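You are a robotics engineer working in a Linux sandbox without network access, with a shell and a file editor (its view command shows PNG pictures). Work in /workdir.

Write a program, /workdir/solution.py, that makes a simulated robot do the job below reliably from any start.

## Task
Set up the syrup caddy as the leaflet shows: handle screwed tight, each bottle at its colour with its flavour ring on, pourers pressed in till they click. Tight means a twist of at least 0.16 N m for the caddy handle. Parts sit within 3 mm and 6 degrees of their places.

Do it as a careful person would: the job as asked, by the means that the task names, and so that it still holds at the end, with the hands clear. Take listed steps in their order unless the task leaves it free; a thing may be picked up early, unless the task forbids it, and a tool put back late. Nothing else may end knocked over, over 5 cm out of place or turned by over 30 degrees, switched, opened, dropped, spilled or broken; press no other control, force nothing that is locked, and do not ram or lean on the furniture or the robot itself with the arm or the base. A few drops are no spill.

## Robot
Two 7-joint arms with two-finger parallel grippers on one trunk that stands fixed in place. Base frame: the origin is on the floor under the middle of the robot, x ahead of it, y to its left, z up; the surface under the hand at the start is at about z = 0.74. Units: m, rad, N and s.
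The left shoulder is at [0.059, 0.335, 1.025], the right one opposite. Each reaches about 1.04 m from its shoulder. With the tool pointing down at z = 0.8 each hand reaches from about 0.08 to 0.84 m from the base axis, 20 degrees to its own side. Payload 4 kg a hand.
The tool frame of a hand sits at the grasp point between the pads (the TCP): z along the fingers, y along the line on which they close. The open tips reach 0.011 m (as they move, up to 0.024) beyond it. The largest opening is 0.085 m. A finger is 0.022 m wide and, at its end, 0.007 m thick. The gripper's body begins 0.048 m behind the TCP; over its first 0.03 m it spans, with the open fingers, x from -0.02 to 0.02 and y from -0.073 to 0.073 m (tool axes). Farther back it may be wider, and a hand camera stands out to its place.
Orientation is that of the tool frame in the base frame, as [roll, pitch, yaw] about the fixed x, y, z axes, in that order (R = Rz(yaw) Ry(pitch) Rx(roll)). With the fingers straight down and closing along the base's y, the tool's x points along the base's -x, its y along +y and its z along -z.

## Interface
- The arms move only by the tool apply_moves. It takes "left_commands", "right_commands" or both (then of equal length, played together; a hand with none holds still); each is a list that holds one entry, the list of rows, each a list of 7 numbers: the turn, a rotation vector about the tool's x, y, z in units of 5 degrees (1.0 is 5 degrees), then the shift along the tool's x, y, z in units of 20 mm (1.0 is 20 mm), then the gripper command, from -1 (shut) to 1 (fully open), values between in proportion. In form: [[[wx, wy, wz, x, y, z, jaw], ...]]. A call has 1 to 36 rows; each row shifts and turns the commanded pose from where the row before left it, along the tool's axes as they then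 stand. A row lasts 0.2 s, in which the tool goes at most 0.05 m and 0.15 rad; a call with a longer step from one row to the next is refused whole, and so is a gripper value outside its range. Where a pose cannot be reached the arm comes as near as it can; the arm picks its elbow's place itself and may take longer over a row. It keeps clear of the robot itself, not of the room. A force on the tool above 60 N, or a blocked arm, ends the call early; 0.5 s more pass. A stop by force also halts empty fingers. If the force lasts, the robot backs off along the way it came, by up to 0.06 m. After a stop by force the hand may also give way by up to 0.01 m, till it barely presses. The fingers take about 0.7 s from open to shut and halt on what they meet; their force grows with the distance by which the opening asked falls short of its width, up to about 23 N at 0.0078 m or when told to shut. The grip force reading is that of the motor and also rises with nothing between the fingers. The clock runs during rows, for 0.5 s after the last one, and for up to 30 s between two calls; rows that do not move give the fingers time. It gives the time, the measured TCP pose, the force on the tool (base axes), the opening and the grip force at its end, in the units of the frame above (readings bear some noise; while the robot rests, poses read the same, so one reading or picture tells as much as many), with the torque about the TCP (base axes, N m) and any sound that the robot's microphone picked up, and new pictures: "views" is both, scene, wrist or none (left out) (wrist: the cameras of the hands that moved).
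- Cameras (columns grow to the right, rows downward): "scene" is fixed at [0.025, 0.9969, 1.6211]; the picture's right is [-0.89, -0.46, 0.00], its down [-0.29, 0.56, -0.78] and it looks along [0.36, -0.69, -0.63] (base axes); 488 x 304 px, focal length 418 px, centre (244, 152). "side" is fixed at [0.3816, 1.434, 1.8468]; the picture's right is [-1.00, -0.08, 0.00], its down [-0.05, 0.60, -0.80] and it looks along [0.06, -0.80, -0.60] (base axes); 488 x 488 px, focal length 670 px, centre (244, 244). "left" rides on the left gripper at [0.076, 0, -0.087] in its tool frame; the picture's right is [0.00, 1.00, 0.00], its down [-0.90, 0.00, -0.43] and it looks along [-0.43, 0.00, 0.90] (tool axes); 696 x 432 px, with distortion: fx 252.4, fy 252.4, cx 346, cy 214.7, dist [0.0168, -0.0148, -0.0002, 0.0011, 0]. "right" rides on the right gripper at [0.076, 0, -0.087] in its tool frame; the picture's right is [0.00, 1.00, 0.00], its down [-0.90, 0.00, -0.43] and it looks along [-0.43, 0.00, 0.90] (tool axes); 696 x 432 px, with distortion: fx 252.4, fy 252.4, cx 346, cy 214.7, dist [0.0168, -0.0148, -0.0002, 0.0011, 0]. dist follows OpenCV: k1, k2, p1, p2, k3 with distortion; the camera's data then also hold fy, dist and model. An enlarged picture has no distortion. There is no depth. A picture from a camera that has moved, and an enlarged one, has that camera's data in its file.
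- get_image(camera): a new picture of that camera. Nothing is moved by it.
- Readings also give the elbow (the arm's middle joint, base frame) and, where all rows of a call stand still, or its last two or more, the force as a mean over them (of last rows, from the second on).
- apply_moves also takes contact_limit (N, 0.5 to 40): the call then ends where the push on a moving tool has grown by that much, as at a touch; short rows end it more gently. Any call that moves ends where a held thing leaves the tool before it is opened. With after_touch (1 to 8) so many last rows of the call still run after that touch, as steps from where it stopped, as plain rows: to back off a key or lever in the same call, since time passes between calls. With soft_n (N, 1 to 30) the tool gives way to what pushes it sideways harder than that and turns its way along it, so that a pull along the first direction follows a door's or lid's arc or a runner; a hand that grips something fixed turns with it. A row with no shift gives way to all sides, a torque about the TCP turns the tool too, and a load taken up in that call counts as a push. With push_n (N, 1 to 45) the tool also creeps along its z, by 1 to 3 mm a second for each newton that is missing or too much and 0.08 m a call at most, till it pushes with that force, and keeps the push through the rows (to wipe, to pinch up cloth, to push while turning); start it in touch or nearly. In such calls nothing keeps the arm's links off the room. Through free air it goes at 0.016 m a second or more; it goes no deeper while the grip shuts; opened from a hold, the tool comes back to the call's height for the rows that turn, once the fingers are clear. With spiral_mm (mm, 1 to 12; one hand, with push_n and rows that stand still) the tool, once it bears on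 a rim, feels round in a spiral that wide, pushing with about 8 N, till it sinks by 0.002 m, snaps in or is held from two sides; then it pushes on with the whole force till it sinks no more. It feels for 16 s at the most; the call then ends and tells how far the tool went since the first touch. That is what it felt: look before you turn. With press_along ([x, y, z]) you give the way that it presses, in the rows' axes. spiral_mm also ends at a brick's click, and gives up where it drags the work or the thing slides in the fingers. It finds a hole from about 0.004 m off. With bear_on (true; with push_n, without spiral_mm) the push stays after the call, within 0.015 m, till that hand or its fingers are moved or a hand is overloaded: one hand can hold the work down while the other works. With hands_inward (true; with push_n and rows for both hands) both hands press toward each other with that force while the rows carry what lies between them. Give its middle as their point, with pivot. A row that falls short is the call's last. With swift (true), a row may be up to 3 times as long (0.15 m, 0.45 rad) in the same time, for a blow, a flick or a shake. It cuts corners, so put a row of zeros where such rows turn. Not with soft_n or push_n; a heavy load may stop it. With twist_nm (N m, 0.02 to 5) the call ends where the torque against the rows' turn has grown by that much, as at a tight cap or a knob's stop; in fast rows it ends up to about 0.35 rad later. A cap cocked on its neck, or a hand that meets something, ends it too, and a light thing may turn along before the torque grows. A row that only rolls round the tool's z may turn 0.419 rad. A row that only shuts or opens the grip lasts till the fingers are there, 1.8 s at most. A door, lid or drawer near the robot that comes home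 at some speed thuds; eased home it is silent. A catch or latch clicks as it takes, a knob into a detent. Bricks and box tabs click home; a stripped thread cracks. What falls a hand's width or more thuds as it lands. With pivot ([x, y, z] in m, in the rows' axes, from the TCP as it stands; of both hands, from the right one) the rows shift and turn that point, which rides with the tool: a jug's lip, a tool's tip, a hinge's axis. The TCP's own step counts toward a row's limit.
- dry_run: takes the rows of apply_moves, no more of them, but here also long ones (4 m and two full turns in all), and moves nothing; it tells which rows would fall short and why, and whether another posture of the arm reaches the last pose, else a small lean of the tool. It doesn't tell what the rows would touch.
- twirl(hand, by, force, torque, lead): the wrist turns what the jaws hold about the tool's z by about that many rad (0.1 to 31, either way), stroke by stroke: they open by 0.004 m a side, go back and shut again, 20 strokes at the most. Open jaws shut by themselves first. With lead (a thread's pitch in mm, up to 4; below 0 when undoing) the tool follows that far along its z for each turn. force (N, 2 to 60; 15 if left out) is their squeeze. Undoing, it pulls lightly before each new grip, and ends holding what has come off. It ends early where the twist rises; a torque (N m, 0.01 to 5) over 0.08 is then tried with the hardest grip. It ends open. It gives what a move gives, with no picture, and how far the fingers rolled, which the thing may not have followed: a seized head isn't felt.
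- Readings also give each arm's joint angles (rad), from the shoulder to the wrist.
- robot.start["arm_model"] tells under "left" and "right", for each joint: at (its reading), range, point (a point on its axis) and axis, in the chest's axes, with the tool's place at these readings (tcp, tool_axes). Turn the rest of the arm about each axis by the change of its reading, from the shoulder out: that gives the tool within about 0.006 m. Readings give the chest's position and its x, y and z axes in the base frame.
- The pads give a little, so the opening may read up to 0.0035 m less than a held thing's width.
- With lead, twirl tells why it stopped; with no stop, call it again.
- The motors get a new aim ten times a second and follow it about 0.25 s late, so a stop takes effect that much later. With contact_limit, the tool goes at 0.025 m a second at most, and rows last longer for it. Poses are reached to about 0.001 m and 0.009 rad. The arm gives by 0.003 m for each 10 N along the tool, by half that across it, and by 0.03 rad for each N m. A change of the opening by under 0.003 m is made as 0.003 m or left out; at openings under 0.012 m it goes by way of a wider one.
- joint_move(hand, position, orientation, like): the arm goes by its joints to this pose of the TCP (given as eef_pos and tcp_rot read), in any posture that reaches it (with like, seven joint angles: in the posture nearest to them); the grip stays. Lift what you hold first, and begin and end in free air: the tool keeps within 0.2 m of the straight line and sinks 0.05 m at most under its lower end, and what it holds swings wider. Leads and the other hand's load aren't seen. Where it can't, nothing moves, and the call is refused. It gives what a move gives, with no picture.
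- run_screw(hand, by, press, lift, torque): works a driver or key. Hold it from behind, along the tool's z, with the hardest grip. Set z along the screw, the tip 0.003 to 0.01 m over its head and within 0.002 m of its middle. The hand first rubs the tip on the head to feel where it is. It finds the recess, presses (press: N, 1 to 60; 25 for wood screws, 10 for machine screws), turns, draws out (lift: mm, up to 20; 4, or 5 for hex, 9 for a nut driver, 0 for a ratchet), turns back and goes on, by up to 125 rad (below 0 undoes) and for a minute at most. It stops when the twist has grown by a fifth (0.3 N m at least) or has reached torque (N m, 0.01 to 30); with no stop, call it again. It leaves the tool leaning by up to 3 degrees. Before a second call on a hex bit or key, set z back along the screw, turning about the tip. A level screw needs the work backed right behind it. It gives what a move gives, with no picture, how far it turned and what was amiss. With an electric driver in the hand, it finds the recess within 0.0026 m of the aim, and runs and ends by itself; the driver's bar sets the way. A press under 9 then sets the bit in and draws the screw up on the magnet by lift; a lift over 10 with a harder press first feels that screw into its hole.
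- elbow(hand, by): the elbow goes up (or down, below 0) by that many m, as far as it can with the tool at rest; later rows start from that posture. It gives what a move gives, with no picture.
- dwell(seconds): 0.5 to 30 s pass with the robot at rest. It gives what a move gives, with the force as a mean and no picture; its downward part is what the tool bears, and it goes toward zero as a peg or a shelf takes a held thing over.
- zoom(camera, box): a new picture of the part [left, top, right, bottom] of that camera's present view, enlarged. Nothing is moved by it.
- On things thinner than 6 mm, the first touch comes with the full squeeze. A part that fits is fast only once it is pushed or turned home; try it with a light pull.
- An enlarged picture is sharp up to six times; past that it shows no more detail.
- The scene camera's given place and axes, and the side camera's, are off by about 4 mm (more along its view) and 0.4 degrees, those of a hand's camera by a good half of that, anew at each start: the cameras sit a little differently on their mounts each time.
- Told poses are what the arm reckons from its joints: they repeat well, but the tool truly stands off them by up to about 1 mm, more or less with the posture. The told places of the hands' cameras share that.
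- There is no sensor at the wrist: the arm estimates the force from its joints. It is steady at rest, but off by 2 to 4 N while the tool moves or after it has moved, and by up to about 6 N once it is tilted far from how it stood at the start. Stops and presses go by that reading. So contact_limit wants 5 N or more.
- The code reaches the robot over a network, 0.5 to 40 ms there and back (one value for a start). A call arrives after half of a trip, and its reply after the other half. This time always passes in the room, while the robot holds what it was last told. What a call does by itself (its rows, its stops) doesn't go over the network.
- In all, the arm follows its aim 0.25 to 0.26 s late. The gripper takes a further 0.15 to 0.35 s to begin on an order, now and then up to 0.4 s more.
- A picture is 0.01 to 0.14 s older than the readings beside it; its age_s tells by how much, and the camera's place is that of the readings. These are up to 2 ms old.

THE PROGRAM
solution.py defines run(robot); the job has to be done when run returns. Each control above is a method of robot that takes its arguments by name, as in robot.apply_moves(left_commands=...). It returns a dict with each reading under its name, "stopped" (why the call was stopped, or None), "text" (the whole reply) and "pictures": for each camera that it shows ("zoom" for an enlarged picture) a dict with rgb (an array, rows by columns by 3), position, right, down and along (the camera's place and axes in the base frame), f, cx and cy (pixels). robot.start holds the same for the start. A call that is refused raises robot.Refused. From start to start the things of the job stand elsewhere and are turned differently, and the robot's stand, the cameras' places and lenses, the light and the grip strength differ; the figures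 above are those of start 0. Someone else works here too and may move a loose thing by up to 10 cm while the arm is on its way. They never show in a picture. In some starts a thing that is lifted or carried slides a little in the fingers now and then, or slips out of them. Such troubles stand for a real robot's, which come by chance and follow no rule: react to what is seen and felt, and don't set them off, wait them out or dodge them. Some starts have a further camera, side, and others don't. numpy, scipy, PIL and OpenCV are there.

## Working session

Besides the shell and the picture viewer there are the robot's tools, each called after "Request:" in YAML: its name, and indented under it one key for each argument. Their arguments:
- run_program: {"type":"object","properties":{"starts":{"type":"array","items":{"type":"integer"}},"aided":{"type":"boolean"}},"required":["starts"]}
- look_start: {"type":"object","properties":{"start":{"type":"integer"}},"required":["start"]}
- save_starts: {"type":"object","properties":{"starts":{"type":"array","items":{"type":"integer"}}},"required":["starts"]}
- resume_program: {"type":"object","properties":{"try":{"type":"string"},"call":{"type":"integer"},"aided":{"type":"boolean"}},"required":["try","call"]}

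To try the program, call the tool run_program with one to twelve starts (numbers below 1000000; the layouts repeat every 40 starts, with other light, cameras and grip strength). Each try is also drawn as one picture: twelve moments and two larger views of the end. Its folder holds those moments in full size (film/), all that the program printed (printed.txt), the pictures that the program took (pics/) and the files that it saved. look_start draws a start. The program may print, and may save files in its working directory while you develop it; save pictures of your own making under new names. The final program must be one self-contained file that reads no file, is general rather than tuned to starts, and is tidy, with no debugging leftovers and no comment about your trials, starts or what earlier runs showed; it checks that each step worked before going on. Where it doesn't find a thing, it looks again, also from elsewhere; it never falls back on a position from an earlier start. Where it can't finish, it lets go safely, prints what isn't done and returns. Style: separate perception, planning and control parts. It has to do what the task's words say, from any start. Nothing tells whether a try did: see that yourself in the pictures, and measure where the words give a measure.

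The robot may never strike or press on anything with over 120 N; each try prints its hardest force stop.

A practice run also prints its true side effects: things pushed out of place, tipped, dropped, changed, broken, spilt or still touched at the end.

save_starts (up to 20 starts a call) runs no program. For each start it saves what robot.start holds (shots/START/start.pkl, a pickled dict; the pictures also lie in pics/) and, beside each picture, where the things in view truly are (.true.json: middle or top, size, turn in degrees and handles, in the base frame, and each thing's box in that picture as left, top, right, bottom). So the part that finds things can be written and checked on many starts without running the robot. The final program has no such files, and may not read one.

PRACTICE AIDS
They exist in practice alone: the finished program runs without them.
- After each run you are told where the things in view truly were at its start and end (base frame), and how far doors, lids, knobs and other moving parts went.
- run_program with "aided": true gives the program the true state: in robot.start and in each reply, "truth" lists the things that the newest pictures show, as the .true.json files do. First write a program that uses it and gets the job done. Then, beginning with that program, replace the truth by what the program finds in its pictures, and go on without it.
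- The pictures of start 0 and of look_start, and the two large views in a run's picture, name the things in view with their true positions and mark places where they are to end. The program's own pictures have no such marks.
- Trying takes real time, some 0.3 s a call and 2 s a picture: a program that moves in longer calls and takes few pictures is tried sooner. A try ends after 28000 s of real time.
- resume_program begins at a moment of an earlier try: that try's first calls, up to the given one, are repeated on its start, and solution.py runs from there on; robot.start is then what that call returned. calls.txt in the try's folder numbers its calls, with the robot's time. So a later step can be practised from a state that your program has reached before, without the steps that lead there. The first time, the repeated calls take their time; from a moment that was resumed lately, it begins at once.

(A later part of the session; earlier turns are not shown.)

Request:
run_program:
  starts: [228,233,234,235,236,237,238,239,240,241,242,243]
  aided: true

```text
start 228: the program ran to its end; ended at 1439 s after 577 calls; force stops 0; side effects: none; picture: runs/038_start228/film.png
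truly, at the start (base frame, m): grape syrup bottle middle [0.722, 0.273, 0.809], turned 144.0 degrees; grape flavour ring middle [0.539, -0.149, 0.747], turned -59.0 degrees; mint syrup bottle middle [0.61, 0.523, 0.798], turned 103.0 degrees; mint flavour ring middle [0.638, -0.307, 0.747], turned 90.0 degrees; lemon syrup bottle middle [0.733, 0.434, 0.809], turned -90.0 degrees; lemon flavour ring middle [0.663, -0.069, 0.758], turned -67.0 degrees; cherry syrup bottle middle [0.515, 0.349, 0.798], turned 157.0 degrees; cherry flavour ring middle [0.603, -0.195, 0.758], turned -90.0 degrees; caddy handle middle [0.675, 0.368, 0.831], turned -90.0 degrees; pourer middle [0.819, -0.075, 0.755], turned 89.0 degrees; pourer middle [0.73, -0.141, 0.788], turned -90.0 degrees; pourer middle [0.835, -0.162, 0.755], turned 101.0 degrees; pourer middle [0.765, -0.255, 0.787], turned -49.0 degrees; pourer board middle [0.675, -0.168, 0.754], turned -90.0 degrees; syrup caddy middle [0.63, 0.1, 0.762], turned -90.0 degrees
truly, at the end (base frame, m): grape syrup bottle middle [0.637, 0.196, 0.818], turned 18.0 degrees; grape flavour ring middle [0.637, 0.196, 0.85], turned -117.0 degrees; mint syrup bottle middle [0.637, 0.141, 0.818], turned 113.0 degrees; mint flavour ring middle [0.637, 0.141, 0.85], turned 90.0 degrees; lemon syrup bottle middle [0.637, 0.061, 0.818], turned -94.0 degrees; lemon flavour ring middle [0.637, 0.061, 0.85], turned -34.0 degrees; cherry syrup bottle middle [0.637, 0.004, 0.818], turned -2.0 degrees; cherry flavour ring middle [0.637, 0.004, 0.85], turned 105.0 degrees; caddy handle middle [0.637, 0.101, 0.84], turned -139.0 degrees; pourer middle [0.637, 0.196, 0.895], turned -89.0 degrees; pourer middle [0.637, 0.141, 0.895], turned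 -90.0 degrees; pourer middle [0.637, 0.004, 0.895], turned -90.0 degrees; pourer middle [0.637, 0.061, 0.895], turned -92.0 degrees; bottle board middle [0.675, 0.368, 0.752], turned -90.0 degrees
The caddy is set up.

start 233: the program ran to its end; ended at 1334 s after 551 calls; force stops 0; side effects: none; picture: runs/038_start233/film.png
truly, at the start (base frame, m): grape syrup bottle middle [0.725, 0.209, 0.798], turned 81.0 degrees; grape flavour ring middle [0.572, -0.108, 0.758], turned -35.0 degrees; mint syrup bottle middle [0.495, 0.393, 0.762], turned -73.0 degrees; mint flavour ring middle [0.633, -0.276, 0.756], turned 54.0 degrees; lemon syrup bottle middle [0.706, 0.469, 0.809], turned -72.0 degrees; lemon flavour ring middle [0.643, -0.085, 0.758], turned -89.0 degrees; cherry syrup bottle middle [0.666, 0.286, 0.809], turned -149.0 degrees; cherry flavour ring middle [0.56, -0.238, 0.756], turned -21.0 degrees; caddy handle middle [0.671, 0.388, 0.831], turned -72.0 degrees; pourer middle [0.779, -0.083, 0.776], turned -81.0 degrees; pourer middle [0.78, -0.144, 0.776], turned 126.0 degrees; pourer middle [0.742, -0.206, 0.787], turned 9.0 degrees; pourer middle [0.712, -0.319, 0.776], turned -30.0 degrees; pourer board middle [0.666, -0.165, 0.754], turned -89.0 degrees; syrup caddy middle [0.63, 0.1, 0.762], turned -90.0 degrees; bottle board middle [0.671, 0.388, 0.752], turned -72.0 degrees
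truly, at the end (base frame, m): grape syrup bottle middle [0.637, 0.197, 0.818], turned 96.0 degrees; grape flavour ring middle [0.637, 0.197, 0.85], turned -24.0 degrees; mint syrup bottle middle [0.638, 0.14, 0.818], turned -66.0 degrees; mint flavour ring middle [0.638, 0.14, 0.85], turned -66.0 degrees; lemon syrup bottle middle [0.637, 0.06, 0.818], turned 124.0 degrees; lemon flavour ring middle [0.637, 0.06, 0.85], turned 169.0 degrees; cherry syrup bottle middle [0.637, 0.006, 0.818], turned -179.0 degrees; cherry flavour ring middle [0.637, 0.006, 0.85], turned 29.0 degrees; caddy handle middle [0.637, 0.101, 0.84], turned -74.0 degrees; pourer middle [0.637, 0.197, 0.895], turned -90.0 degrees; pourer middle [0.637, 0.006, 0.895], turned -91.0 degrees; pourer middle [0.637, 0.06, 0.895], turned -91.0 degrees; pourer middle [0.638, 0.14, 0.895], turned -91.0 degrees; bottle board middle [0.671, 0.388, 0.752], turned -72.0 degrees
The caddy is set up.

start 234: the program ran to its end; ended at 1415 s after 625 calls; force stops 0; side effects: none; picture: runs/038_start234/film.png
truly, at the start (base frame, m): grape syrup bottle middle [0.681, 0.241, 0.762], turned -176.0 degrees; grape flavour ring middle [0.544, -0.084, 0.758], turned -87.0 degrees; mint syrup bottle middle [0.448, 0.503, 0.762], turned -91.0 degrees; mint flavour ring middle [0.613, -0.295, 0.747], turned 154.0 degrees; lemon syrup bottle middle [0.683, 0.484, 0.809], turned -90.0 degrees; lemon flavour ring middle [0.591, -0.028, 0.758], turned -87.0 degrees; cherry syrup bottle middle [0.489, 0.317, 0.798], turned -48.0 degrees; cherry flavour ring middle [0.523, -0.152, 0.758], turned 32.0 degrees; caddy handle middle [0.625, 0.418, 0.831], turned -90.0 degrees; pourer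 middle [0.71, -0.029, 0.787], turned -159.0 degrees; pourer middle [0.727, -0.108, 0.776], turned -144.0 degrees; pourer middle [0.643, -0.203, 0.787], turned 153.0 degrees; pourer middle [0.756, -0.253, 0.776], turned 109.0 degrees; syrup caddy middle [0.58, 0.15, 0.762], turned -90.0 degrees; pourer board middle [0.617, -0.108, 0.754], turned -87.0 degrees; bottle board middle [0.625, 0.418, 0.752], turned -90.0 degrees
truly, at the end (base frame, m): grape syrup bottle middle [0.587, 0.246, 0.818], turned 139.0 degrees; grape flavour ring middle [0.587, 0.246, 0.85], turned -41.0 degrees; mint syrup bottle middle [0.587, 0.191, 0.818], turned -11.0 degrees; mint flavour ring middle [0.587, 0.19, 0.85], turned -155.0 degrees; lemon syrup bottle middle [0.587, 0.109, 0.818], turned -160.0 degrees; lemon flavour ring middle [0.587, 0.109, 0.85], turned -55.0 degrees; cherry syrup bottle middle [0.587, 0.055, 0.818], turned -90.0 degrees; cherry flavour ring middle [0.587, 0.055, 0.85], turned 45.0 degrees; caddy handle middle [0.587, 0.15, 0.84], turned -134.0 degrees; pourer middle [0.587, 0.109, 0.895], turned -89.0 degrees; pourer middle [0.587, 0.246, 0.895], turned -89.0 degrees; pourer middle [0.587, 0.191, 0.895], turned -90.0 degrees; pourer middle [0.587, 0.055, 0.895], turned -91.0 degrees; bottle board middle [0.625, 0.418, 0.752], turned -90.0 degrees; syrup caddy middle [0.58, 0.15, 0.762], turned -90.0 degrees
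Setback: the hand was held up on its way
Setback: the mint ring is no longer where it was
The caddy is set up.

start 235: the program ran to its end; ended at 1148 s after 482 calls; force stops 0; side effects: none; picture: runs/038_start235/film.png
truly, at the start (base frame, m): grape syrup bottle middle [0.626, 0.24, 0.798], turned -92.0 degrees; grape flavour ring middle [0.534, -0.112, 0.758], turned 109.0 degrees; mint syrup bottle middle [0.436, 0.439, 0.798], turned -19.0 degrees; mint flavour ring middle [0.578, -0.286, 0.747], turned 127.0 degrees; lemon syrup bottle middle [0.637, 0.499, 0.809], turned -90.0 degrees; lemon flavour ring middle [0.557, -0.047, 0.758], turned -91.0 degrees; cherry syrup bottle middle [0.521, 0.393, 0.809], turned 114.0 degrees; cherry flavour ring middle [0.434, -0.177, 0.747], turned 107.0 degrees; caddy handle middle [0.579, 0.433, 0.831], turned -90.0 degrees; pourer middle [0.659, -0.034, 0.787], turned 67.0 degrees; pourer middle [0.674, -0.172, 0.787], turned -173.0 degrees; pourer middle [0.611, -0.194, 0.787], turned 167.0 degrees; pourer middle [0.673, -0.228, 0.787], turned 64.0 degrees; pourer board middle [0.577, -0.128, 0.754], turned -91.0 degrees; syrup caddy middle [0.53, 0.15, 0.762], turned -90.0 degrees; bottle board middle [0.579, 0.433, 0.752], turned -90.0 degrees
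truly, at the end (base frame, m): grape syrup bottle middle [0.538, 0.247, 0.818], turned -109.0 degrees; grape flavour ring middle [0.538, 0.246, 0.85], turned 138.0 degrees; mint syrup bottle middle [0.536, 0.191, 0.818], turned 80.0 degrees; mint flavour ring middle [0.536, 0.191, 0.85], turned 126.0 degrees; lemon syrup bottle middle [0.536, 0.111, 0.818], turned -137.0 degrees; lemon flavour ring middle [0.536, 0.111, 0.85], turned -73.0 degrees; cherry syrup bottle middle [0.536, 0.055, 0.818], turned 71.0 degrees; cherry flavour ring middle [0.536, 0.055, 0.85], turned 146.0 degrees; caddy handle middle [0.537, 0.151, 0.84], turned -151.0 degrees; pourer middle [0.536, 0.111, 0.895], turned -90.0 degrees; pourer middle [0.536, 0.055, 0.895], turned -90.0 degrees; pourer middle [0.536, 0.191, 0.895], turned -90.0 degrees; pourer middle [0.538, 0.247, 0.895], turned -91.0 degrees; bottle board middle [0.579, 0.433, 0.752], turned -90.0 degrees; syrup caddy middle [0.53, 0.151, 0.762], turned -90.0 degrees; pourer board middle [0.577, -0.128, 0.754], turned -91.0 degrees
Setback: the arm did not arrive: stopped (left hand): the held thing left the tool; the commanded pose is now the measured one
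The caddy is set up.

start 236: the program ran to its end; ended at 1179 s after 477 calls; force stops 0; side effects: none; picture: runs/038_start236/film.png
truly, at the start (base frame, m): grape syrup bottle middle [0.733, 0.246, 0.809], turned 138.0 degrees; grape flavour ring middle [0.583, -0.204, 0.758], turned -91.0 degrees; mint syrup bottle middle [0.61, 0.479, 0.798], turned 163.0 degrees; mint flavour ring middle [0.603, -0.351, 0.754], turned -112.0 degrees; lemon syrup bottle middle [0.711, 0.388, 0.809], turned -93.0 degrees; lemon flavour ring middle [0.634, -0.151, 0.758], turned -91.0 degrees; cherry syrup bottle middle [0.549, 0.311, 0.809], turned -129.0 degrees; cherry flavour ring middle [0.532, -0.276, 0.747], turned 160.0 degrees; caddy handle middle [0.649, 0.325, 0.831], turned -93.0 degrees; pourer middle [0.77, -0.141, 0.776], turned 120.0 degrees; pourer middle [0.814, -0.199, 0.755], turned 80.0 degrees; pourer middle [0.765, -0.274, 0.776], turned 128.0 degrees; pourer middle [0.666, -0.305, 0.787], turned -136.0 degrees; syrup caddy middle [0.63, 0.05, 0.762], turned -90.0 degrees; pourer board middle [0.655, -0.232, 0.754], turned -91.0 degrees; bottle board middle [0.649, 0.325, 0.752], turned -93.0 degrees
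truly, at the end (base frame, m): grape syrup bottle middle [0.637, 0.147, 0.818], turned 150.0 degrees; grape flavour ring middle [0.637, 0.147, 0.85], turned -96.0 degrees; mint syrup bottle middle [0.637, 0.09, 0.818], turned 97.0 degrees; mint flavour ring middle [0.637, 0.091, 0.85], turned -140.0 degrees; lemon syrup bottle middle [0.637, 0.01, 0.818], turned -98.0 degrees; lemon flavour ring middle [0.637, 0.01, 0.85], turned -58.0 degrees; cherry syrup bottle middle [0.638, -0.045, 0.818], turned 24.0 degrees; cherry flavour ring middle [0.638, -0.045, 0.85], turned -112.0 degrees; caddy handle middle [0.637, 0.05, 0.84], turned -144.0 degrees; pourer middle [0.637, 0.147, 0.895], turned -91.0 degrees; pourer middle [0.638, -0.045, 0.895], turned -90.0 degrees; pourer middle [0.637, 0.01, 0.895], turned -91.0 degrees; pourer middle [0.637, 0.09, 0.895], turned -90.0 degrees; bottle board middle [0.649, 0.325, 0.752], turned -93.0 degrees; cocktail napkin middle [0.455, 0.698, 0.755], its own corners [[0.432, 0.72, 0.744], [0.421, 0.82, 0.741], [0.444, 0.636, 0.773], [0.537, 0.652, 0.74]], 32% lying open; pourer board middle [0.655, -0.232, 0.754], turned -91.0 degrees
The caddy is set up.

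start 237: the program ran to its end; ended at 1234 s after 535 calls; force stops 0; side effects: none; picture: runs/038_start237/film.png
truly, at the start (base frame, m): grape syrup bottle middle [0.624, 0.247, 0.809], turned -76.0 degrees; grape flavour ring middle [0.53, -0.169, 0.754], turned -99.0 degrees; mint syrup bottle middle [0.421, 0.357, 0.762], turned 94.0 degrees; mint flavour ring middle [0.599, -0.277, 0.758], turned -9.0 degrees; lemon syrup bottle middle [0.654, 0.381, 0.809], turned -88.0 degrees; lemon flavour ring middle [0.619, -0.144, 0.758], turned -88.0 degrees; cherry syrup bottle middle [0.556, 0.258, 0.809], turned -180.0 degrees; cherry flavour ring middle [0.498, -0.251, 0.747], turned -86.0 degrees; caddy handle middle [0.598, 0.313, 0.831], turned -88.0 degrees; pourer middle [0.673, -0.143, 0.787], turned -72.0 degrees; pourer middle [0.733, -0.186, 0.787], turned -25.0 degrees; pourer middle [0.807, -0.245, 0.755], turned 94.0 degrees; pourer middle [0.654, -0.375, 0.776], turned -39.0 degrees; syrup caddy middle [0.58, 0.05, 0.762], turned -90.0 degrees; bottle board middle [0.598, 0.313, 0.752], turned -88.0 degrees; pourer board middle [0.643, -0.224, 0.754], turned -88.0 degrees
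truly, at the end (base frame, m): grape syrup bottle middle [0.589, 0.146, 0.818], turned -88.0 degrees; grape flavour ring middle [0.589, 0.146, 0.85], turned -61.0 degrees; mint syrup bottle middle [0.589, 0.091, 0.818], turned 15.0 degrees; mint flavour ring middle [0.589, 0.091, 0.85], turned 21.0 degrees; lemon syrup bottle middle [0.588, 0.011, 0.818], turned -168.0 degrees; lemon flavour ring middle [0.588, 0.011, 0.85], turned -65.0 degrees; cherry syrup bottle middle [0.587, -0.046, 0.818], turned -132.0 degrees; cherry flavour ring middle [0.587, -0.046, 0.851], turned 12.0 degrees; caddy handle middle [0.589, 0.05, 0.84], turned -87.0 degrees; pourer middle [0.588, 0.011, 0.895], turned -90.0 degrees; pourer middle [0.589, 0.146, 0.895], turned -90.0 degrees; pourer middle [0.587, -0.046, 0.895], turned -91.0 degrees; pourer middle [0.589, 0.091, 0.895], turned -90.0 degrees; bottle board middle [0.598, 0.313, 0.752], turned -88.0 degrees; cocktail napkin middle [0.405, 0.698, 0.755], its own corners [[0.382, 0.72, 0.744], [0.371, 0.82, 0.741], [0.394, 0.636, 0.773], [0.487, 0.652, 0.74]], 32% lying open; pourer board middle [0.643, -0.224, 0.754], turned -88.0 degrees
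The caddy is set up.

start 238: the program ran to its end; ended at 1307 s after 494 calls; force stops 0; side effects: none; picture: runs/038_start238/film.png
truly, at the start (base frame, m): grape syrup bottle middle [0.746, 0.21, 0.809], turned -86.0 degrees; grape flavour ring middle [0.564, -0.221, 0.758], turned 20.0 degrees; mint syrup bottle middle [0.6, 0.4, 0.798], turned -127.0 degrees; mint flavour ring middle [0.659, -0.416, 0.747], turned -1.0 degrees; lemon syrup bottle middle [0.738, 0.341, 0.809], turned -86.0 degrees; lemon flavour ring middle [0.632, -0.211, 0.758], turned 20.0 degrees; cherry syrup bottle middle [0.534, 0.231, 0.798], turned -98.0 degrees; cherry flavour ring middle [0.586, -0.283, 0.758], turned -94.0 degrees; caddy handle middle [0.684, 0.272, 0.831], turned -86.0 degrees; pourer middle [0.76, -0.191, 0.787], turned 136.0 degrees; pourer middle [0.716, -0.238, 0.788], turned -94.0 degrees; pourer middle [0.809, -0.276, 0.776], turned 35.0 degrees; pourer middle [0.819, -0.333, 0.776], turned -171.0 degrees; syrup caddy middle [0.63, 0.0, 0.762], turned -90.0 degrees; pourer board middle [0.659, -0.261, 0.754], turned -94.0 degrees; bottle board middle [0.684, 0.272, 0.752], turned -86.0 degrees
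truly, at the end (base frame, m): grape syrup bottle middle [0.642, 0.094, 0.818], turned 53.0 degrees; grape flavour ring middle [0.642, 0.094, 0.85], turned -120.0 degrees; mint syrup bottle middle [0.641, 0.037, 0.818], turned -176.0 degrees; mint flavour ring middle [0.641, 0.038, 0.85], turned 60.0 degrees; lemon syrup bottle middle [0.639, -0.043, 0.818], turned -149.0 degrees; lemon flavour ring middle [0.639, -0.043, 0.85], turned 55.0 degrees; cherry syrup bottle middle [0.639, -0.099, 0.818], turned -107.0 degrees; cherry flavour ring middle [0.639, -0.099, 0.85], turned -107.0 degrees; caddy handle middle [0.64, -0.003, 0.84], turned -136.0 degrees; pourer middle [0.639, -0.043, 0.895], turned -90.0 degrees; pourer middle [0.641, 0.037, 0.895], turned -91.0 degrees; pourer middle [0.642, 0.094, 0.895], turned -91.0 degrees; pourer middle [0.639, -0.099, 0.895], turned -90.0 degrees; cocktail napkin middle [0.455, 0.648, 0.755], its own corners [[0.432, 0.67, 0.744], [0.421, 0.77, 0.741], [0.444, 0.586, 0.773], [0.537, 0.602, 0.74]], 32% lying open; pourer board middle [0.659, -0.261, 0.754], turned -94.0 degrees; bottle board middle [0.684, 0.272, 0.752], turned -86.0 degrees
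The caddy is set up.

start 239: the program ran to its end; ended at 1271 s after 499 calls; force stops 0; side effects: none; picture: runs/038_start239/film.png
truly, at the start (base frame, m): grape syrup bottle middle [0.672, 0.342, 0.809], turned -81.0 degrees; grape flavour ring middle [0.563, -0.097, 0.758], turned -91.0 degrees; mint syrup bottle middle [0.474, 0.491, 0.798], turned 123.0 degrees; mint flavour ring middle [0.585, -0.206, 0.758], turned -180.0 degrees; lemon syrup bottle middle [0.664, 0.492, 0.809], turned -96.0 degrees; lemon flavour ring middle [0.584, -0.025, 0.758], turned -47.0 degrees; cherry syrup bottle middle [0.492, 0.278, 0.798], turned 61.0 degrees; cherry flavour ring middle [0.562, -0.151, 0.758], turned -91.0 degrees; caddy handle middle [0.599, 0.432, 0.831], turned -96.0 degrees; pourer middle [0.692, -0.011, 0.776], turned 162.0 degrees; pourer middle [0.682, -0.07, 0.787], turned -74.0 degrees; pourer middle [0.773, -0.117, 0.776], turned -175.0 degrees; pourer middle [0.683, -0.177, 0.787], turned -78.0 degrees; pourer board middle [0.635, -0.125, 0.754], turned -91.0 degrees; syrup caddy middle [0.58, 0.15, 0.762], turned -90.0 degrees; bottle board middle [0.599, 0.432, 0.752], turned -96.0 degrees
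truly, at the end (base frame, m): grape syrup bottle middle [0.588, 0.246, 0.818], turned -104.0 degrees; grape flavour ring middle [0.587, 0.246, 0.85], turned -64.0 degrees; mint syrup bottle middle [0.588, 0.19, 0.818], turned -160.0 degrees; mint flavour ring middle [0.588, 0.19, 0.85], turned -176.0 degrees; lemon syrup bottle middle [0.587, 0.11, 0.818], turned -157.0 degrees; lemon flavour ring middle [0.587, 0.11, 0.85], turned 1.0 degrees; cherry syrup bottle middle [0.586, 0.055, 0.818], turned 54.0 degrees; cherry flavour ring middle [0.586, 0.055, 0.85], turned -55.0 degrees; caddy handle middle [0.587, 0.15, 0.84], turned -90.0 degrees; pourer middle [0.588, 0.246, 0.895], turned -90.0 degrees; pourer middle [0.588, 0.19, 0.895], turned -90.0 degrees; pourer middle [0.586, 0.055, 0.895], turned -91.0 degrees; pourer middle [0.587, 0.11, 0.895], turned -90.0 degrees; bottle board middle [0.599, 0.432, 0.752], turned -96.0 degrees; syrup caddy middle [0.58, 0.15, 0.762], turned -90.0 degrees
The caddy is set up.

start 240: the program ran to its end; ended at 1094 s after 489 calls; force stops 0; side effects: none; picture: runs/038_start240/film.png
truly, at the start (base frame, m): grape syrup bottle middle [0.651, 0.173, 0.762], turned 4.0 degrees; grape flavour ring middle [0.445, -0.107, 0.747], turned 112.0 degrees; mint syrup bottle middle [0.437, 0.458, 0.798], turned 122.0 degrees; mint flavour ring middle [0.545, -0.281, 0.755], turned 24.0 degrees; lemon syrup bottle middle [0.62, 0.437, 0.809], turned -84.0 degrees; lemon flavour ring middle [0.543, -0.072, 0.758], turned 86.0 degrees; cherry syrup bottle middle [0.488, 0.294, 0.809], turned 33.0 degrees; cherry flavour ring middle [0.515, -0.209, 0.758], turned 96.0 degrees; caddy handle middle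 [0.569, 0.366, 0.831], turned -84.0 degrees; pourer middle [0.684, -0.075, 0.776], turned -61.0 degrees; pourer middle [0.63, -0.141, 0.788], turned -90.0 degrees; pourer middle [0.63, -0.195, 0.788], turned -90.0 degrees; pourer middle [0.664, -0.253, 0.787], turned 171.0 degrees; pourer board middle [0.575, -0.168, 0.754], turned -90.0 degrees; syrup caddy middle [0.53, 0.1, 0.762], turned -90.0 degrees; bottle board middle [0.569, 0.366, 0.752], turned -84.0 degrees
truly, at the end (base frame, m): grape syrup bottle middle [0.537, 0.197, 0.818], turned 87.0 degrees; grape flavour ring middle [0.537, 0.197, 0.85], turned 146.0 degrees; mint syrup bottle middle [0.537, 0.141, 0.818], turned 154.0 degrees; mint flavour ring middle [0.537, 0.141, 0.85], turned 60.0 degrees; lemon syrup bottle middle [0.537, 0.061, 0.818], turned -88.0 degrees; lemon flavour ring middle [0.537, 0.06, 0.85], turned 119.0 degrees; cherry syrup bottle middle [0.536, 0.004, 0.818], turned 29.0 degrees; cherry flavour ring middle [0.536, 0.004, 0.85], turned 116.0 degrees; caddy handle middle [0.537, 0.101, 0.84], turned -84.0 degrees; pourer middle [0.536, 0.004, 0.895], turned -90.0 degrees; pourer middle [0.537, 0.141, 0.895], turned -91.0 degrees; pourer middle [0.537, 0.061, 0.895], turned -91.0 degrees; pourer middle [0.537, 0.197, 0.895], turned -90.0 degrees; bottle board middle [0.569, 0.366, 0.752], turned -84.0 degrees; pourer board middle [0.575, -0.168, 0.754], turned -90.0 degrees; syrup caddy middle [0.53, 0.101, 0.762], turned -90.0 degrees
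The caddy is set up.

start 241: the program ran to its end; ended at 1139 s after 440 calls; force stops 0; side effects: none; picture: runs/038_start241/film.png
truly, at the start (base frame, m): grape syrup bottle middle [0.747, 0.329, 0.809], turned 9.0 degrees; grape flavour ring middle [0.517, -0.075, 0.747], turned 30.0 degrees; mint syrup bottle middle [0.599, 0.469, 0.809], turned -165.0 degrees; mint flavour ring middle [0.65, -0.268, 0.747], turned -105.0 degrees; lemon syrup bottle middle [0.736, 0.49, 0.809], turned -89.0 degrees; lemon flavour ring middle [0.666, -0.029, 0.758], turned -97.0 degrees; cherry syrup bottle middle [0.535, 0.379, 0.798], turned 115.0 degrees; cherry flavour ring middle [0.594, -0.107, 0.758], turned -173.0 degrees; caddy handle middle [0.679, 0.423, 0.831], turned -89.0 degrees; pourer middle [0.76, -0.024, 0.787], turned 66.0 degrees; pourer middle [0.736, -0.091, 0.788], turned -97.0 degrees; pourer middle [0.729, -0.145, 0.788], turned -97.0 degrees; pourer middle [0.765, -0.202, 0.787], turned 53.0 degrees; pourer board middle [0.678, -0.112, 0.754], turned -97.0 degrees; bottle board middle [0.679, 0.423, 0.752], turned -89.0 degrees; syrup caddy middle [0.63, 0.15, 0.762], turned -90.0 degrees
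truly, at the end (base frame, m): grape syrup bottle middle [0.637, 0.246, 0.818], turned 3.0 degrees; grape flavour ring middle [0.637, 0.247, 0.85], turned 81.0 degrees; mint syrup bottle middle [0.637, 0.191, 0.818], turned -77.0 degrees; mint flavour ring middle [0.637, 0.191, 0.85], turned -117.0 degrees; lemon syrup bottle middle [0.637, 0.111, 0.818], turned -92.0 degrees; lemon flavour ring middle [0.637, 0.111, 0.85], turned -92.0 degrees; cherry syrup bottle middle [0.637, 0.054, 0.818], turned 61.0 degrees; cherry flavour ring middle [0.637, 0.054, 0.85], turned -151.0 degrees; caddy handle middle [0.638, 0.151, 0.84], turned -124.0 degrees; pourer middle [0.637, 0.246, 0.895], turned -89.0 degrees; pourer middle [0.637, 0.111, 0.895], turned -90.0 degrees; pourer middle [0.637, 0.191, 0.895], turned -90.0 degrees; pourer middle [0.637, 0.054, 0.895], turned -88.0 degrees; bottle board middle [0.679, 0.423, 0.752], turned -89.0 degrees
The caddy is set up.

start 242: the program ran to its end; ended at 1346 s after 591 calls; force stops 0; side effects: none; picture: runs/038_start242/film.png
truly, at the start (base frame, m): grape syrup bottle middle [0.632, 0.206, 0.762], turned 4.0 degrees; grape flavour ring middle [0.505, -0.141, 0.758], turned -88.0 degrees; mint syrup bottle middle [0.377, 0.518, 0.762], turned 52.0 degrees; mint flavour ring middle [0.533, -0.292, 0.753], turned -127.0 degrees; lemon syrup bottle middle [0.602, 0.446, 0.809], turned -84.0 degrees; lemon flavour ring middle [0.553, -0.085, 0.758], turned -88.0 degrees; cherry syrup bottle middle [0.385, 0.277, 0.762], turned 94.0 degrees; cherry flavour ring middle [0.507, -0.195, 0.758], turned -88.0 degrees; caddy handle middle [0.552, 0.374, 0.831], turned -84.0 degrees; pourer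 middle [0.63, -0.083, 0.788], turned -88.0 degrees; pourer middle [0.756, -0.198, 0.755], turned 106.0 degrees; pourer middle [0.718, -0.229, 0.776], turned 144.0 degrees; pourer middle [0.684, -0.323, 0.776], turned 29.0 degrees; pourer board middle [0.578, -0.166, 0.754], turned -88.0 degrees; syrup caddy middle [0.53, 0.1, 0.762], turned -90.0 degrees; bottle board middle [0.552, 0.374, 0.752], turned -84.0 degrees
truly, at the end (base frame, m): grape syrup bottle middle [0.537, 0.197, 0.818], turned -170.0 degrees; grape flavour ring middle [0.536, 0.197, 0.85], turned 26.0 degrees; mint syrup bottle middle [0.537, 0.14, 0.818], turned -12.0 degrees; mint flavour ring middle [0.537, 0.14, 0.85], turned -125.0 degrees; lemon syrup bottle middle [0.536, 0.06, 0.818], turned -90.0 degrees; lemon flavour ring middle [0.537, 0.06, 0.85], turned -54.0 degrees; cherry syrup bottle middle [0.537, 0.004, 0.818], turned 144.0 degrees; cherry flavour ring middle [0.537, 0.004, 0.85], turned 9.0 degrees; caddy handle middle [0.537, 0.1, 0.84], turned -144.0 degrees; pourer middle [0.537, 0.14, 0.895], turned -89.0 degrees; pourer middle [0.537, 0.004, 0.895], turned -91.0 degrees; pourer middle [0.537, 0.197, 0.895], turned -90.0 degrees; pourer middle [0.536, 0.06, 0.895], turned -90.0 degrees; bottle board middle [0.552, 0.374, 0.752], turned -84.0 degrees; pourer board middle [0.578, -0.166, 0.754], turned -88.0 degrees; syrup caddy middle [0.53, 0.1, 0.762], turned -90.0 degrees
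The caddy is set up.

start 243: the program ran to its end; ended at 1215 s after 490 calls; force stops 0; side effects: none; picture: runs/038_start243/film.png
truly, at the start (base frame, m): grape syrup bottle middle [0.686, 0.248, 0.809], turned -91.0 degrees; grape flavour ring middle [0.534, -0.199, 0.758], turned -135.0 degrees; mint syrup bottle middle [0.543, 0.42, 0.809], turned -85.0 degrees; mint flavour ring middle [0.633, -0.382, 0.747], turned -74.0 degrees; lemon syrup bottle middle [0.688, 0.38, 0.809], turned -91.0 degrees; lemon flavour ring middle [0.584, -0.122, 0.758], turned 2.0 degrees; cherry syrup bottle middle [0.458, 0.233, 0.798], turned -174.0 degrees; cherry flavour ring middle [0.492, -0.272, 0.747], turned -49.0 degrees; caddy handle middle [0.629, 0.315, 0.831], turned -91.0 degrees; pourer middle [0.713, -0.05, 0.755], turned 179.0 degrees; pourer middle [0.713, -0.2, 0.787], turned 150.0 degrees; pourer middle [0.718, -0.3, 0.787], turned -48.0 degrees; pourer middle [0.72, -0.366, 0.776], turned -47.0 degrees; syrup caddy middle [0.58, 0.05, 0.762], turned -90.0 degrees; pourer board middle [0.625, -0.218, 0.754], turned -90.0 degrees; bottle board middle [0.629, 0.315, 0.752], turned -91.0 degrees
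truly, at the end (base frame, m): grape syrup bottle middle [0.588, 0.146, 0.818], turned -119.0 degrees; grape flavour ring middle [0.588, 0.146, 0.85], turned -141.0 degrees; mint syrup bottle middle [0.587, 0.091, 0.818], turned 6.0 degrees; mint flavour ring middle [0.587, 0.091, 0.85], turned -28.0 degrees; lemon syrup bottle middle [0.587, 0.01, 0.818], turned -141.0 degrees; lemon flavour ring middle [0.587, 0.011, 0.85], turned 43.0 degrees; cherry syrup bottle middle [0.588, -0.045, 0.818], turned 1.0 degrees; cherry flavour ring middle [0.588, -0.045, 0.85], turned 136.0 degrees; caddy handle middle [0.587, 0.05, 0.84], turned -135.0 degrees; pourer middle [0.588, -0.045, 0.895], turned -88.0 degrees; pourer middle [0.587, 0.091, 0.895], turned -91.0 degrees; pourer middle [0.587, 0.01, 0.895], turned -89.0 degrees; pourer middle [0.588, 0.146, 0.895], turned -89.0 degrees; bottle board middle [0.629, 0.315, 0.752], turned -91.0 degrees; pourer board middle [0.625, -0.218, 0.754], turned -90.0 degrees; cocktail napkin middle [0.405, 0.698, 0.755], its own corners [[0.382, 0.72, 0.744], [0.371, 0.82, 0.741], [0.394, 0.636, 0.773], [0.487, 0.652, 0.74]], 32% lying open
The caddy is set up.
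```

```bash
cd /workdir; grep -n "TROUBLE" runs/038_*/log.txt | cut -c1-200; echo; grep -n "caddy/lab" runs/038_start238/log.txt | cut -c1-170 | head -8; echo; n=$(grep -n "held up" runs/038_start234/log.txt | head -1 | cut -d: -f1); sed -n "$((n-16)),$((n+8))p" runs/038_start234/log.txt | cut -c1-200
```

```text
runs/038_start228/log.txt:345:1052.4 #422    !! TROUBLE in travel joint_move was refused: it found no way there; nothing moved
runs/038_start228/log.txt:347:1052.4 #422    !! TROUBLE in travel joint_move was refused: it found no way there; nothing moved
runs/038_start234/log.txt:165: 557.2 #189    !! TROUBLE in slide the hand was held up on its way
runs/038_start234/log.txt:178: 565.4 #197     !! TROUBLE in slide the hand was held up on its way
runs/038_start234/log.txt:189: 573.8 #206     !! TROUBLE in slide the hand was held up on its way
runs/038_start234/log.txt:200: 582.7 #215     !! TROUBLE in slide the hand was held up on its way
runs/038_start234/log.txt:227: 628.7 #241    !! TROUBLE in travel joint_move was refused: it found no way there; nothing moved
runs/038_start234/log.txt:229: 628.7 #241    !! TROUBLE in travel joint_move was refused: it found no way there; nothing moved
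runs/038_start234/log.txt:295: 800.7 #328    !! TROUBLE in pick the mint ring is no longer where it was
runs/038_start235/log.txt:106: 397.8 #114    !! TROUBLE in travel the arm did not arrive: stopped (left hand): the held thing left the tool; the commanded pose is now the measured one

6:  32.4 #22     = followed caddy/lab m0.93 [ 0.6287 -0.0018  0.7613] t0 h-0 d[-0.5 -0.8 -0.2] 
21:    caddy caddy/lab m0.93 [ 0.6287 -0.0018  0.7613] t0 h-0 ERR[-1.3 -1.8 -0.7] t0 y0
50: 163.0 #49     = followed caddy/lab m0.96 [ 0.6286 -0.0001  0.7614] t0 h-0 ERR[-1.4 -0.1 -0.6] t0 y0 d[-0.1  1.8  0. ] 
53: 165.4 #52     = followed caddy/lab m0.97 [0.6287 0.0001 0.7615] t0 h-0 ERR[-1.3  0.1 -0.5] t0 y0 d[0.1 0.2 0.2] 
91: 437.7 #103    = followed caddy/lab m0.92 [ 0.6315 -0.0038  0.7621] t0 h-1 ERR[-1.5 -0.8  0.1] t0 y-1 d[ 2.8 -4.   0.5] 
94: 440.1 #106    = followed caddy/lab m0.89 [ 0.6317 -0.0035  0.7624] t0 h-1 ERR[-1.3 -0.5  0.4] t0 y-1 d[0.2 0.2 0.3] 
115: 513.0 #135    = followed caddy/lab m0.90 [ 0.6318 -0.0035  0.7624] t0 h-1 ERR[-1.2 -0.5  0.4] t0 y-1 d[ 0.1  0.  -0. ] 
118: 515.6 #138    = followed caddy/lab m0.88 [ 0.6318 -0.0035  0.7627] t0 h-1 ERR[-1.2 -0.5  0.7] t0 y-1 d[-0.   0.1  0.3] 

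 533.1 #172    = followed bottle/gra m0.66 [0.6819 0.2401 0.7618] t90 h-86 ERR[ 0.9 -0.9 -0.2] t90 y-86 d[ 0.3  0.1 -0.1] 
 535.7 #173    . apply l {'contact_limit': 7} [0.682  0.2353 0.7715] F [-0.4, -3.9, 0.8] Tz 0.13 w 0.056 0.1 
 536.4 #174    . apply l {'contact_limit': 7} [0.6828 0.2368 0.7731] F [-0.4, -3.4, 0.4] Tz -0.03 w 0.0564 0.0 
 537.1 #175    . apply l {'contact_limit': 7} [0.6825 0.2356 0.7733] F [-1.5, -3.1, 0.8] Tz -0.11 w 0.0564 0.0 
 540.3 #178    = fit_held bottle/gra m0.79 [0.683  0.2404 0.8087] t90 h-86 ERR[ 1.  -0.6 -0.3] t90 y-87 d[-0.1 -0.8  0.3] 0.2deg 
 540.3 #178   > put 
 540.3 #178    = placing left h0.056 at [0.445 0.101 0.803] lean 60 cam+0.9 out [0.   0.   0.03] 
 541.8 #179    = route 2 legs 
 550.0 #182    = fit_held bottle/gra m0.46 [0.4407 0.0928 0.8287] t20 h61 ERR[1.7 1.8 2.7] t0 y-39 d[12.7 -0.  13.2] 20.3deg 
 550.0 #182    = placing left h0.056 at [0.442 0.097 0.805] lean 40 cam+0.6 out [0.    0.    0.022] 
 552.0 #184    = fit_held bottle/gra m0.61 [0.4404 0.0918 0.8231] t15 h-109 ERR[1.4 1.8 5.1] t20 y-31 d[ -8.9   0.5 -13.6] 14.8deg 
 553.4 #185    . apply l {'contact_limit': 9} [0.4415 0.0974 0.8143] F [1.8, 0.3, -1.7] Tz -0.23 w 0.0432 32.0 
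 553.4 #186    = fit_held bottle/gra m0.45 [0.4402 0.093  0.8127] t12 h71 ERR[2.2 5.  5.7] t6 y-29 d[7.3 0.1 7.2] 12.0deg 
 555.3 #187    . apply l {'contact_limit': 7} [0.4401 0.0919 0.81  ] F [1.4, 1.3, -0.2] Tz -0.19 w 0.0432 32.3 stopped in row 3 (left hand): touch
 556.3 #188    . apply l {'contact_limit': 7} [0.4399 0.093  0.8102] F [1.6, 0.5, -0.3] Tz -0.23 w 0.0432 31.4 stopped in row 1 (left hand): touch
 557.2 #189    . apply l {'contact_limit': 14} [0.4425 0.0968 0.8138] F [2.8, -0.8, -1.3] Tz -0.44 w 0.0432 31.9 
 557.2 #189    !! TROUBLE in slide the hand was held up on its way
 557.2 #189  > make_safe 
 559.5 #190   . apply l {'contact_limit': 9} [0.4415 0.0968 0.8535] F [2.9, 0.9, -3.0] Tz -0.54 w 0.0432 31.8 
 559.5 #190   > set_down 
 559.5 #190    = placing left h0.056 at [0.442 0.125 0.801] lean 43 cam+0.7 out [0.    0.    0.022] 
 559.5 #190    > put 
 559.5 #190     = placing left h0.056 at [0.441 0.125 0.801] lean 43 cam+0.7 out [0.    0.    0.022] 
 560.9 #192     = fit_held bottle/gra m0.52 [0.44   0.1211 0.8202] t0 h-110 ERR[2.  4.1 6.2] t17 y-32 d[ 0.   0.1 -0.2] 0.1deg 
 562.0 #193     . apply l {'contact_limit': 9} [0.4418 0.1251 0.8145] F [1.7, 0.3, -2.3] Tz -0.12 w 0.0432 31.6 
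```

```bash
cd /workdir && sed -n '36,100p' runs/038_start238/log.txt | cut -c1-230; grep -c "spiral" runs/038_*/log.txt runs/037_*/log.txt | tr '\n' ' '
```

```text
    pourer 3 pourer/bla m0.95 [ 0.818  -0.3326  0.7763] t0 h-82 ERR[-1.   0.4  0.3] t0 y-81
    pourer 4 pourer/bla m0.96 [ 0.808  -0.2758  0.7762] t0 h125 ERR[-1.   0.2  0.2] t0 y125 (66.6s)
 117.5 #30   > _advance =================== handle None
 135.0 #35    = _close_look handle handle/bro m0.79 [0.6843 0.271  0.8309] t0 h-1 ERR[ 0.3 -1.  -0.1] t0 y4 (2.7s)
 135.0 #35    = transfer left h0.143 at [0.684 0.271 0.906] lean 0 cam+0.0 out [0.    0.006 0.047] -> caddy [ 0.636 -0.002  0.759] 
 135.0 #35    > pick handle
 150.9 #38     . apply l {'contact_limit': 9} [0.6838 0.2712 0.9472] F [2.2, 1.1, -1.9] Tz -0.19 w 0.0432 0.0 
 150.9 #39     = followed handle/bro m0.64 [0.6836 0.2729 0.8309] t0 h-1 ERR[-0.4  0.9 -0.1] t0 y4 d[-0.8  1.5 -0. ] 
 154.9 #42     . apply l {'contact_limit': 7} [0.6833 0.2723 0.9058] F [1.5, 1.0, -1.5] Tz -0.02 w 0.0432 0.1 
 158.2 #45     = fit_held handle/bro m0.76 [0.6823 0.2721 0.8736] t1 h-1 ERR[-0.7  0.1  0.6] t0 y4 d[ 2.2 -0.4 -0.5] 1.1deg 
 158.2 #45    > put 
 158.2 #45     = placing left h0.143 at [ 0.636 -0.003  0.914] lean 1 cam-0.0 out [0.    0.    0.054] 
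 158.2 #45     = route 2 legs 
 163.0 #48     = fit_held handle/bro m0.62 [ 0.6358 -0.0028  0.8932] t0 h-50 ERR[-0.2  0.2  0.2] t0 y-46 d[-0.3 -0.7 -0. ] 0.2deg 
 163.0 #49     = followed caddy/lab m0.96 [ 0.6286 -0.0001  0.7614] t0 h-0 ERR[-1.4 -0.1 -0.6] t0 y0 d[-0.1  1.8  0. ] 
 165.4 #50     . apply l {'contact_limit': 9} [ 0.6353 -0.0001  0.9401] F [3.0, 0.7, -3.0] Tz 0.12 w 0.0308 37.2 
 165.4 #51     = fit_held handle/bro m0.73 [0.6361 0.001  0.8653] t1 h-50 ERR[1.1 1.  0.3] t0 y-46 d[-2.4 -0.2  0.1] 0.9deg 
 165.4 #52     = followed caddy/lab m0.97 [0.6287 0.0001 0.7615] t0 h-0 ERR[-1.3  0.1 -0.5] t0 y0 d[0.1 0.2 0.2] 
 167.1 #53     . apply l {'contact_limit': 7} [ 0.6366 -0.0006  0.9323] F [1.5, -0.4, -4.1] Tz -0.03 w 0.0308 38.0 
 167.8 #54     . apply l {'contact_limit': 7} [ 0.6352 -0.0017  0.9324] F [0.5, -0.7, -3.1] Tz -0.07 w 0.0308 37.9 
 169.6 #55     . apply l {'contact_limit': 7} [ 0.6354 -0.0017  0.9288] F [0.5, 0.5, -1.4] Tz -0.09 w 0.0308 37.5 stopped in row 6 (left hand): touch
 171.0 #56     . apply l {'contact_limit': 7} [ 0.6355 -0.0012  0.9289] F [1.4, -0.3, -0.6] Tz -0.15 w 0.0308 37.7 stopped in row 5 (left hand): touch
 171.0 #56     = _lower 14.5 mm 
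 181.6 #57     . apply l {'push_n': 9, 'spiral_mm': 4} [ 0.6405 -0.0032  0.9184] F [1.1, -0.4, -0.8] Tz -0.11 w 0.0308 37.8 the left tool went since the first touch: [0.0049, -0.0018, -0.0105] | stopped in row 5 (left hand): it sa
 183.1 #58     . apply l {'contact_limit': 7} [ 0.6405 -0.0032  0.9184] F [0.6, 0.5, -1.1] Tz -0.16 w 0.0308 37.6 stopped in row 5 (left hand): touch
 183.1 #58     = _lower 4.0 mm 
 185.3 #60   > _advance =================== handle None
 201.0 #65    = _close_look handle handle/bro m0.81 [ 0.6393 -0.0031  0.8447] t0 h-1 ERR[-1.7 -0.1  0.7] t0 y-46 (2.0s)
 201.0 #65    > _screw_tight 
 201.0 #65     = twisting left h0.143 at [0.636 0.    0.92 ] lean 0 cam+0.0 out [0.    0.    0.058] by 0 
 214.9 #68     = followed handle/bro m0.83 [ 0.6395 -0.0037  0.8447] t0 h-0 ERR[-1.5 -0.7  0.7] t0 y-46 d[ 3.6 -3.7  0. ] 
 216.6 #69     . apply l {'contact_limit': 9} [0.6365 0.0009 0.9493] F [0.7, 2.2, -1.1] Tz -0.02 w 0.0428 0.1 
 216.6 #70     = followed handle/bro m0.75 [ 0.6396 -0.0033  0.8448] t0 h-0 ERR[-1.4 -0.3  0.8] t0 y-46 d[0.1 0.4 0. ] 
 219.3 #72     . apply l {'contact_limit': 7} [ 0.6398 -0.003   0.9196] F [1.1, 0.6, -0.8] Tz 0.01 w 0.0428 0.0 
 284.7 #74     . twirl l {'torque': 0.12} [ 0.641  -0.0034  0.9193] F [0.9, 0.8, 0.6] Tz -0.22 w 0.0476 0.0 fingers rolled: 14.137 | strokes: 6
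 351.5 #75     . twirl l {'torque': 0.12} [ 0.64   -0.0031  0.918 ] F [2.0, -1.2, -2.9] Tz -0.01 w 0.0476 0.1 fingers rolled: 10.542 | strokes: 6 | stopped: the twist at the wrist rose to the torque asked for
 363.4 #76     . twirl l {'torque': 0.12} [ 0.6399 -0.0031  0.9181] F [1.3, 1.0, -2.1] Tz -0.13 w 0.0476 0.1 fingers rolled: 0.0 | strokes: 2 | stopped: the twist at the wrist rose to the torque asked for
 367.3 #78     . apply l {'push_n': 15, 'twist_nm': 0.32} [ 0.64   -0.0031  0.9182] F [-0.4, 1.0, -2.3] Tz -0.29 w 0.0316 37.7 stopped in row 7 (left hand): the torque grew by the amount asked
 368.8 #79     . apply l {'push_n': 15, 'twist_nm': 0.32} [ 0.6399 -0.003   0.9181] F [1.9, 2.0, -1.0] Tz -0.27 w 0.0316 38.1 stopped in row 4 (left hand): the torque grew by the amount asked
 371.4 #82    = followed handle/bro m0.69 [ 0.6379 -0.0025  0.8395] t0 h-0 ERR[-2.1  0.5 -0.5] t0 y-46 d[ 2.3 -3.2 -0. ] 
 371.4 #82    = _shows_seated False 
 371.4 #82   > _advance =================== handle None
 390.1 #87    = _close_look handle handle/bro m0.77 [ 0.639  -0.0034  0.8406] t0 h-2 ERR[-1.  -0.4  0.6] t0 y-46 (2.4s)
 390.1 #87   > _advance =================== bottle mint
 417.8 #91    = _close_look mint bottle bottle/min m0.82 [0.6    0.3994 0.7982] t0 h-11 ERR[-0.  -0.6  0.2] t0 y-37 
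 417.8 #91    = transfer left h0.104 at [0.598 0.401 0.857] lean 10 cam+0.2 out [0.    0.    0.045] -> caddy [0.636 0.04  0.759] 
 417.8 #91    > pick mint bottle
 428.6 #94     . apply l {'contact_limit': 9} [0.5975 0.4005 0.894 ] F [1.0, -0.2, -1.0] Tz -0.19 w 0.0364 0.0 
 428.6 #95     = followed bottle/min m0.89 [0.5989 0.3993 0.7982] t0 h-11 ERR[-1.1 -0.7  0.2] t0 y-37 d[-1.1 -0.1  0. ] 
 430.8 #96     . apply l {'contact_limit': 7} [0.5974 0.4009 0.8579] F [1.5, -1.8, -0.8] Tz 0.06 w 0.0364 0.1 
 433.6 #99     = fit_held bottle/min m0.88 [0.599  0.3991 0.8354] t0 h-11 ERR[-1.   0.1  0.4] t0 y-37 d[-0.2  1.2 -0.2] 0.2deg 
 433.6 #99    > put 
 433.6 #99     = placing left h0.104 at [0.637 0.043 0.877] lean 10 cam+0.2 out [0.    0.021 0.056] 
 433.6 #99     = route 2 legs 
 437.7 #102    = fit_held bottle/min m0.82 [0.6357 0.0612 0.8732] t0 h-60 ERR[-0.3  0.2 -0.8] t0 y-85 d[ 0.6 -0.2  0.8] 0.2deg 
 437.7 #103    = followed caddy/lab m0.92 [ 0.6315 -0.0038  0.7621] t0 h-1 ERR[-1.5 -0.8  0.1] t0 y-1 d[ 2.8 -4.   0.5] 
 440.1 #104    . apply l {'contact_limit': 9} [0.6401 0.0393 0.9157] F [0.4, 1.5, -4.5] Tz -0.11 w 0.0248 37.6 
 440.1 #105    = fit_held bottle/min m0.00 [0.6394 0.0366 0.8554] t0 h-60 ERR[-0.6  0.6 -0.6] t0 y-86 d[0. 0. 0.] 0.0deg 
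 440.1 #106    = followed caddy/lab m0.89 [ 0.6317 -0.0035  0.7624] t0 h-1 ERR[-1.3 -0.5  0.4] t0 y-1 d[0.2 0.2 0.3] 
 442.0 #107    . apply l {'contact_limit': 7} [0.6406 0.039  0.9089] F [0.7, -0.5, -3.9] Tz -0.21 w 0.0248 38.1 
 446.5 #108    . apply l {'contact_limit': 7} [0.6408 0.0389 0.878 ] F [1.5, 2.1, -4.7] Tz -0.21 w 0.0248 37.7 stopped in row 20 (left hand): touch
 446.5 #108    = _lower -0.6 mm 
 448.9 #111   = followed bottle/min m0.37 [0.6381 0.0391 0.8183] t0 h-1 ERR[-1.9  2.1  0.3] t0 y-86 d[-1.5  2.7 -0. ] 
 448.9 #111   = _shows_seated False 
 448.9 #111  > _advance =================== bottle mint
runs/038_start228/log.txt:0 runs/038_start233/log.txt:0 runs/038_start234/log.txt:0 runs/038_start235/log.txt:1 runs/038_start236/log.txt:0 runs/038_start237/log.txt:1 runs/038_start238/log.txt:1 runs/038_start239/log.txt:0 runs/038_start240/log.txt:0 runs/038_start241/log.txt:0 runs/038_start242/log.txt:0 runs/038_start243/log.txt:1 runs/037_start224/log.txt:0 runs/037_start225/log.txt:2 runs/037_start226/log.txt:0 runs/037_start227/log.txt:0 runs/037_start228/log.txt:0 runs/037_start229/log.txt:0 runs/037_start230/log.txt:1 runs/037_start231/log.txt:2 runs/037_start232/log.txt:0 runs/037_start254/log.txt:0 runs/037_start256/log.txt:4 runs/037_start262/log.txt:1 
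```

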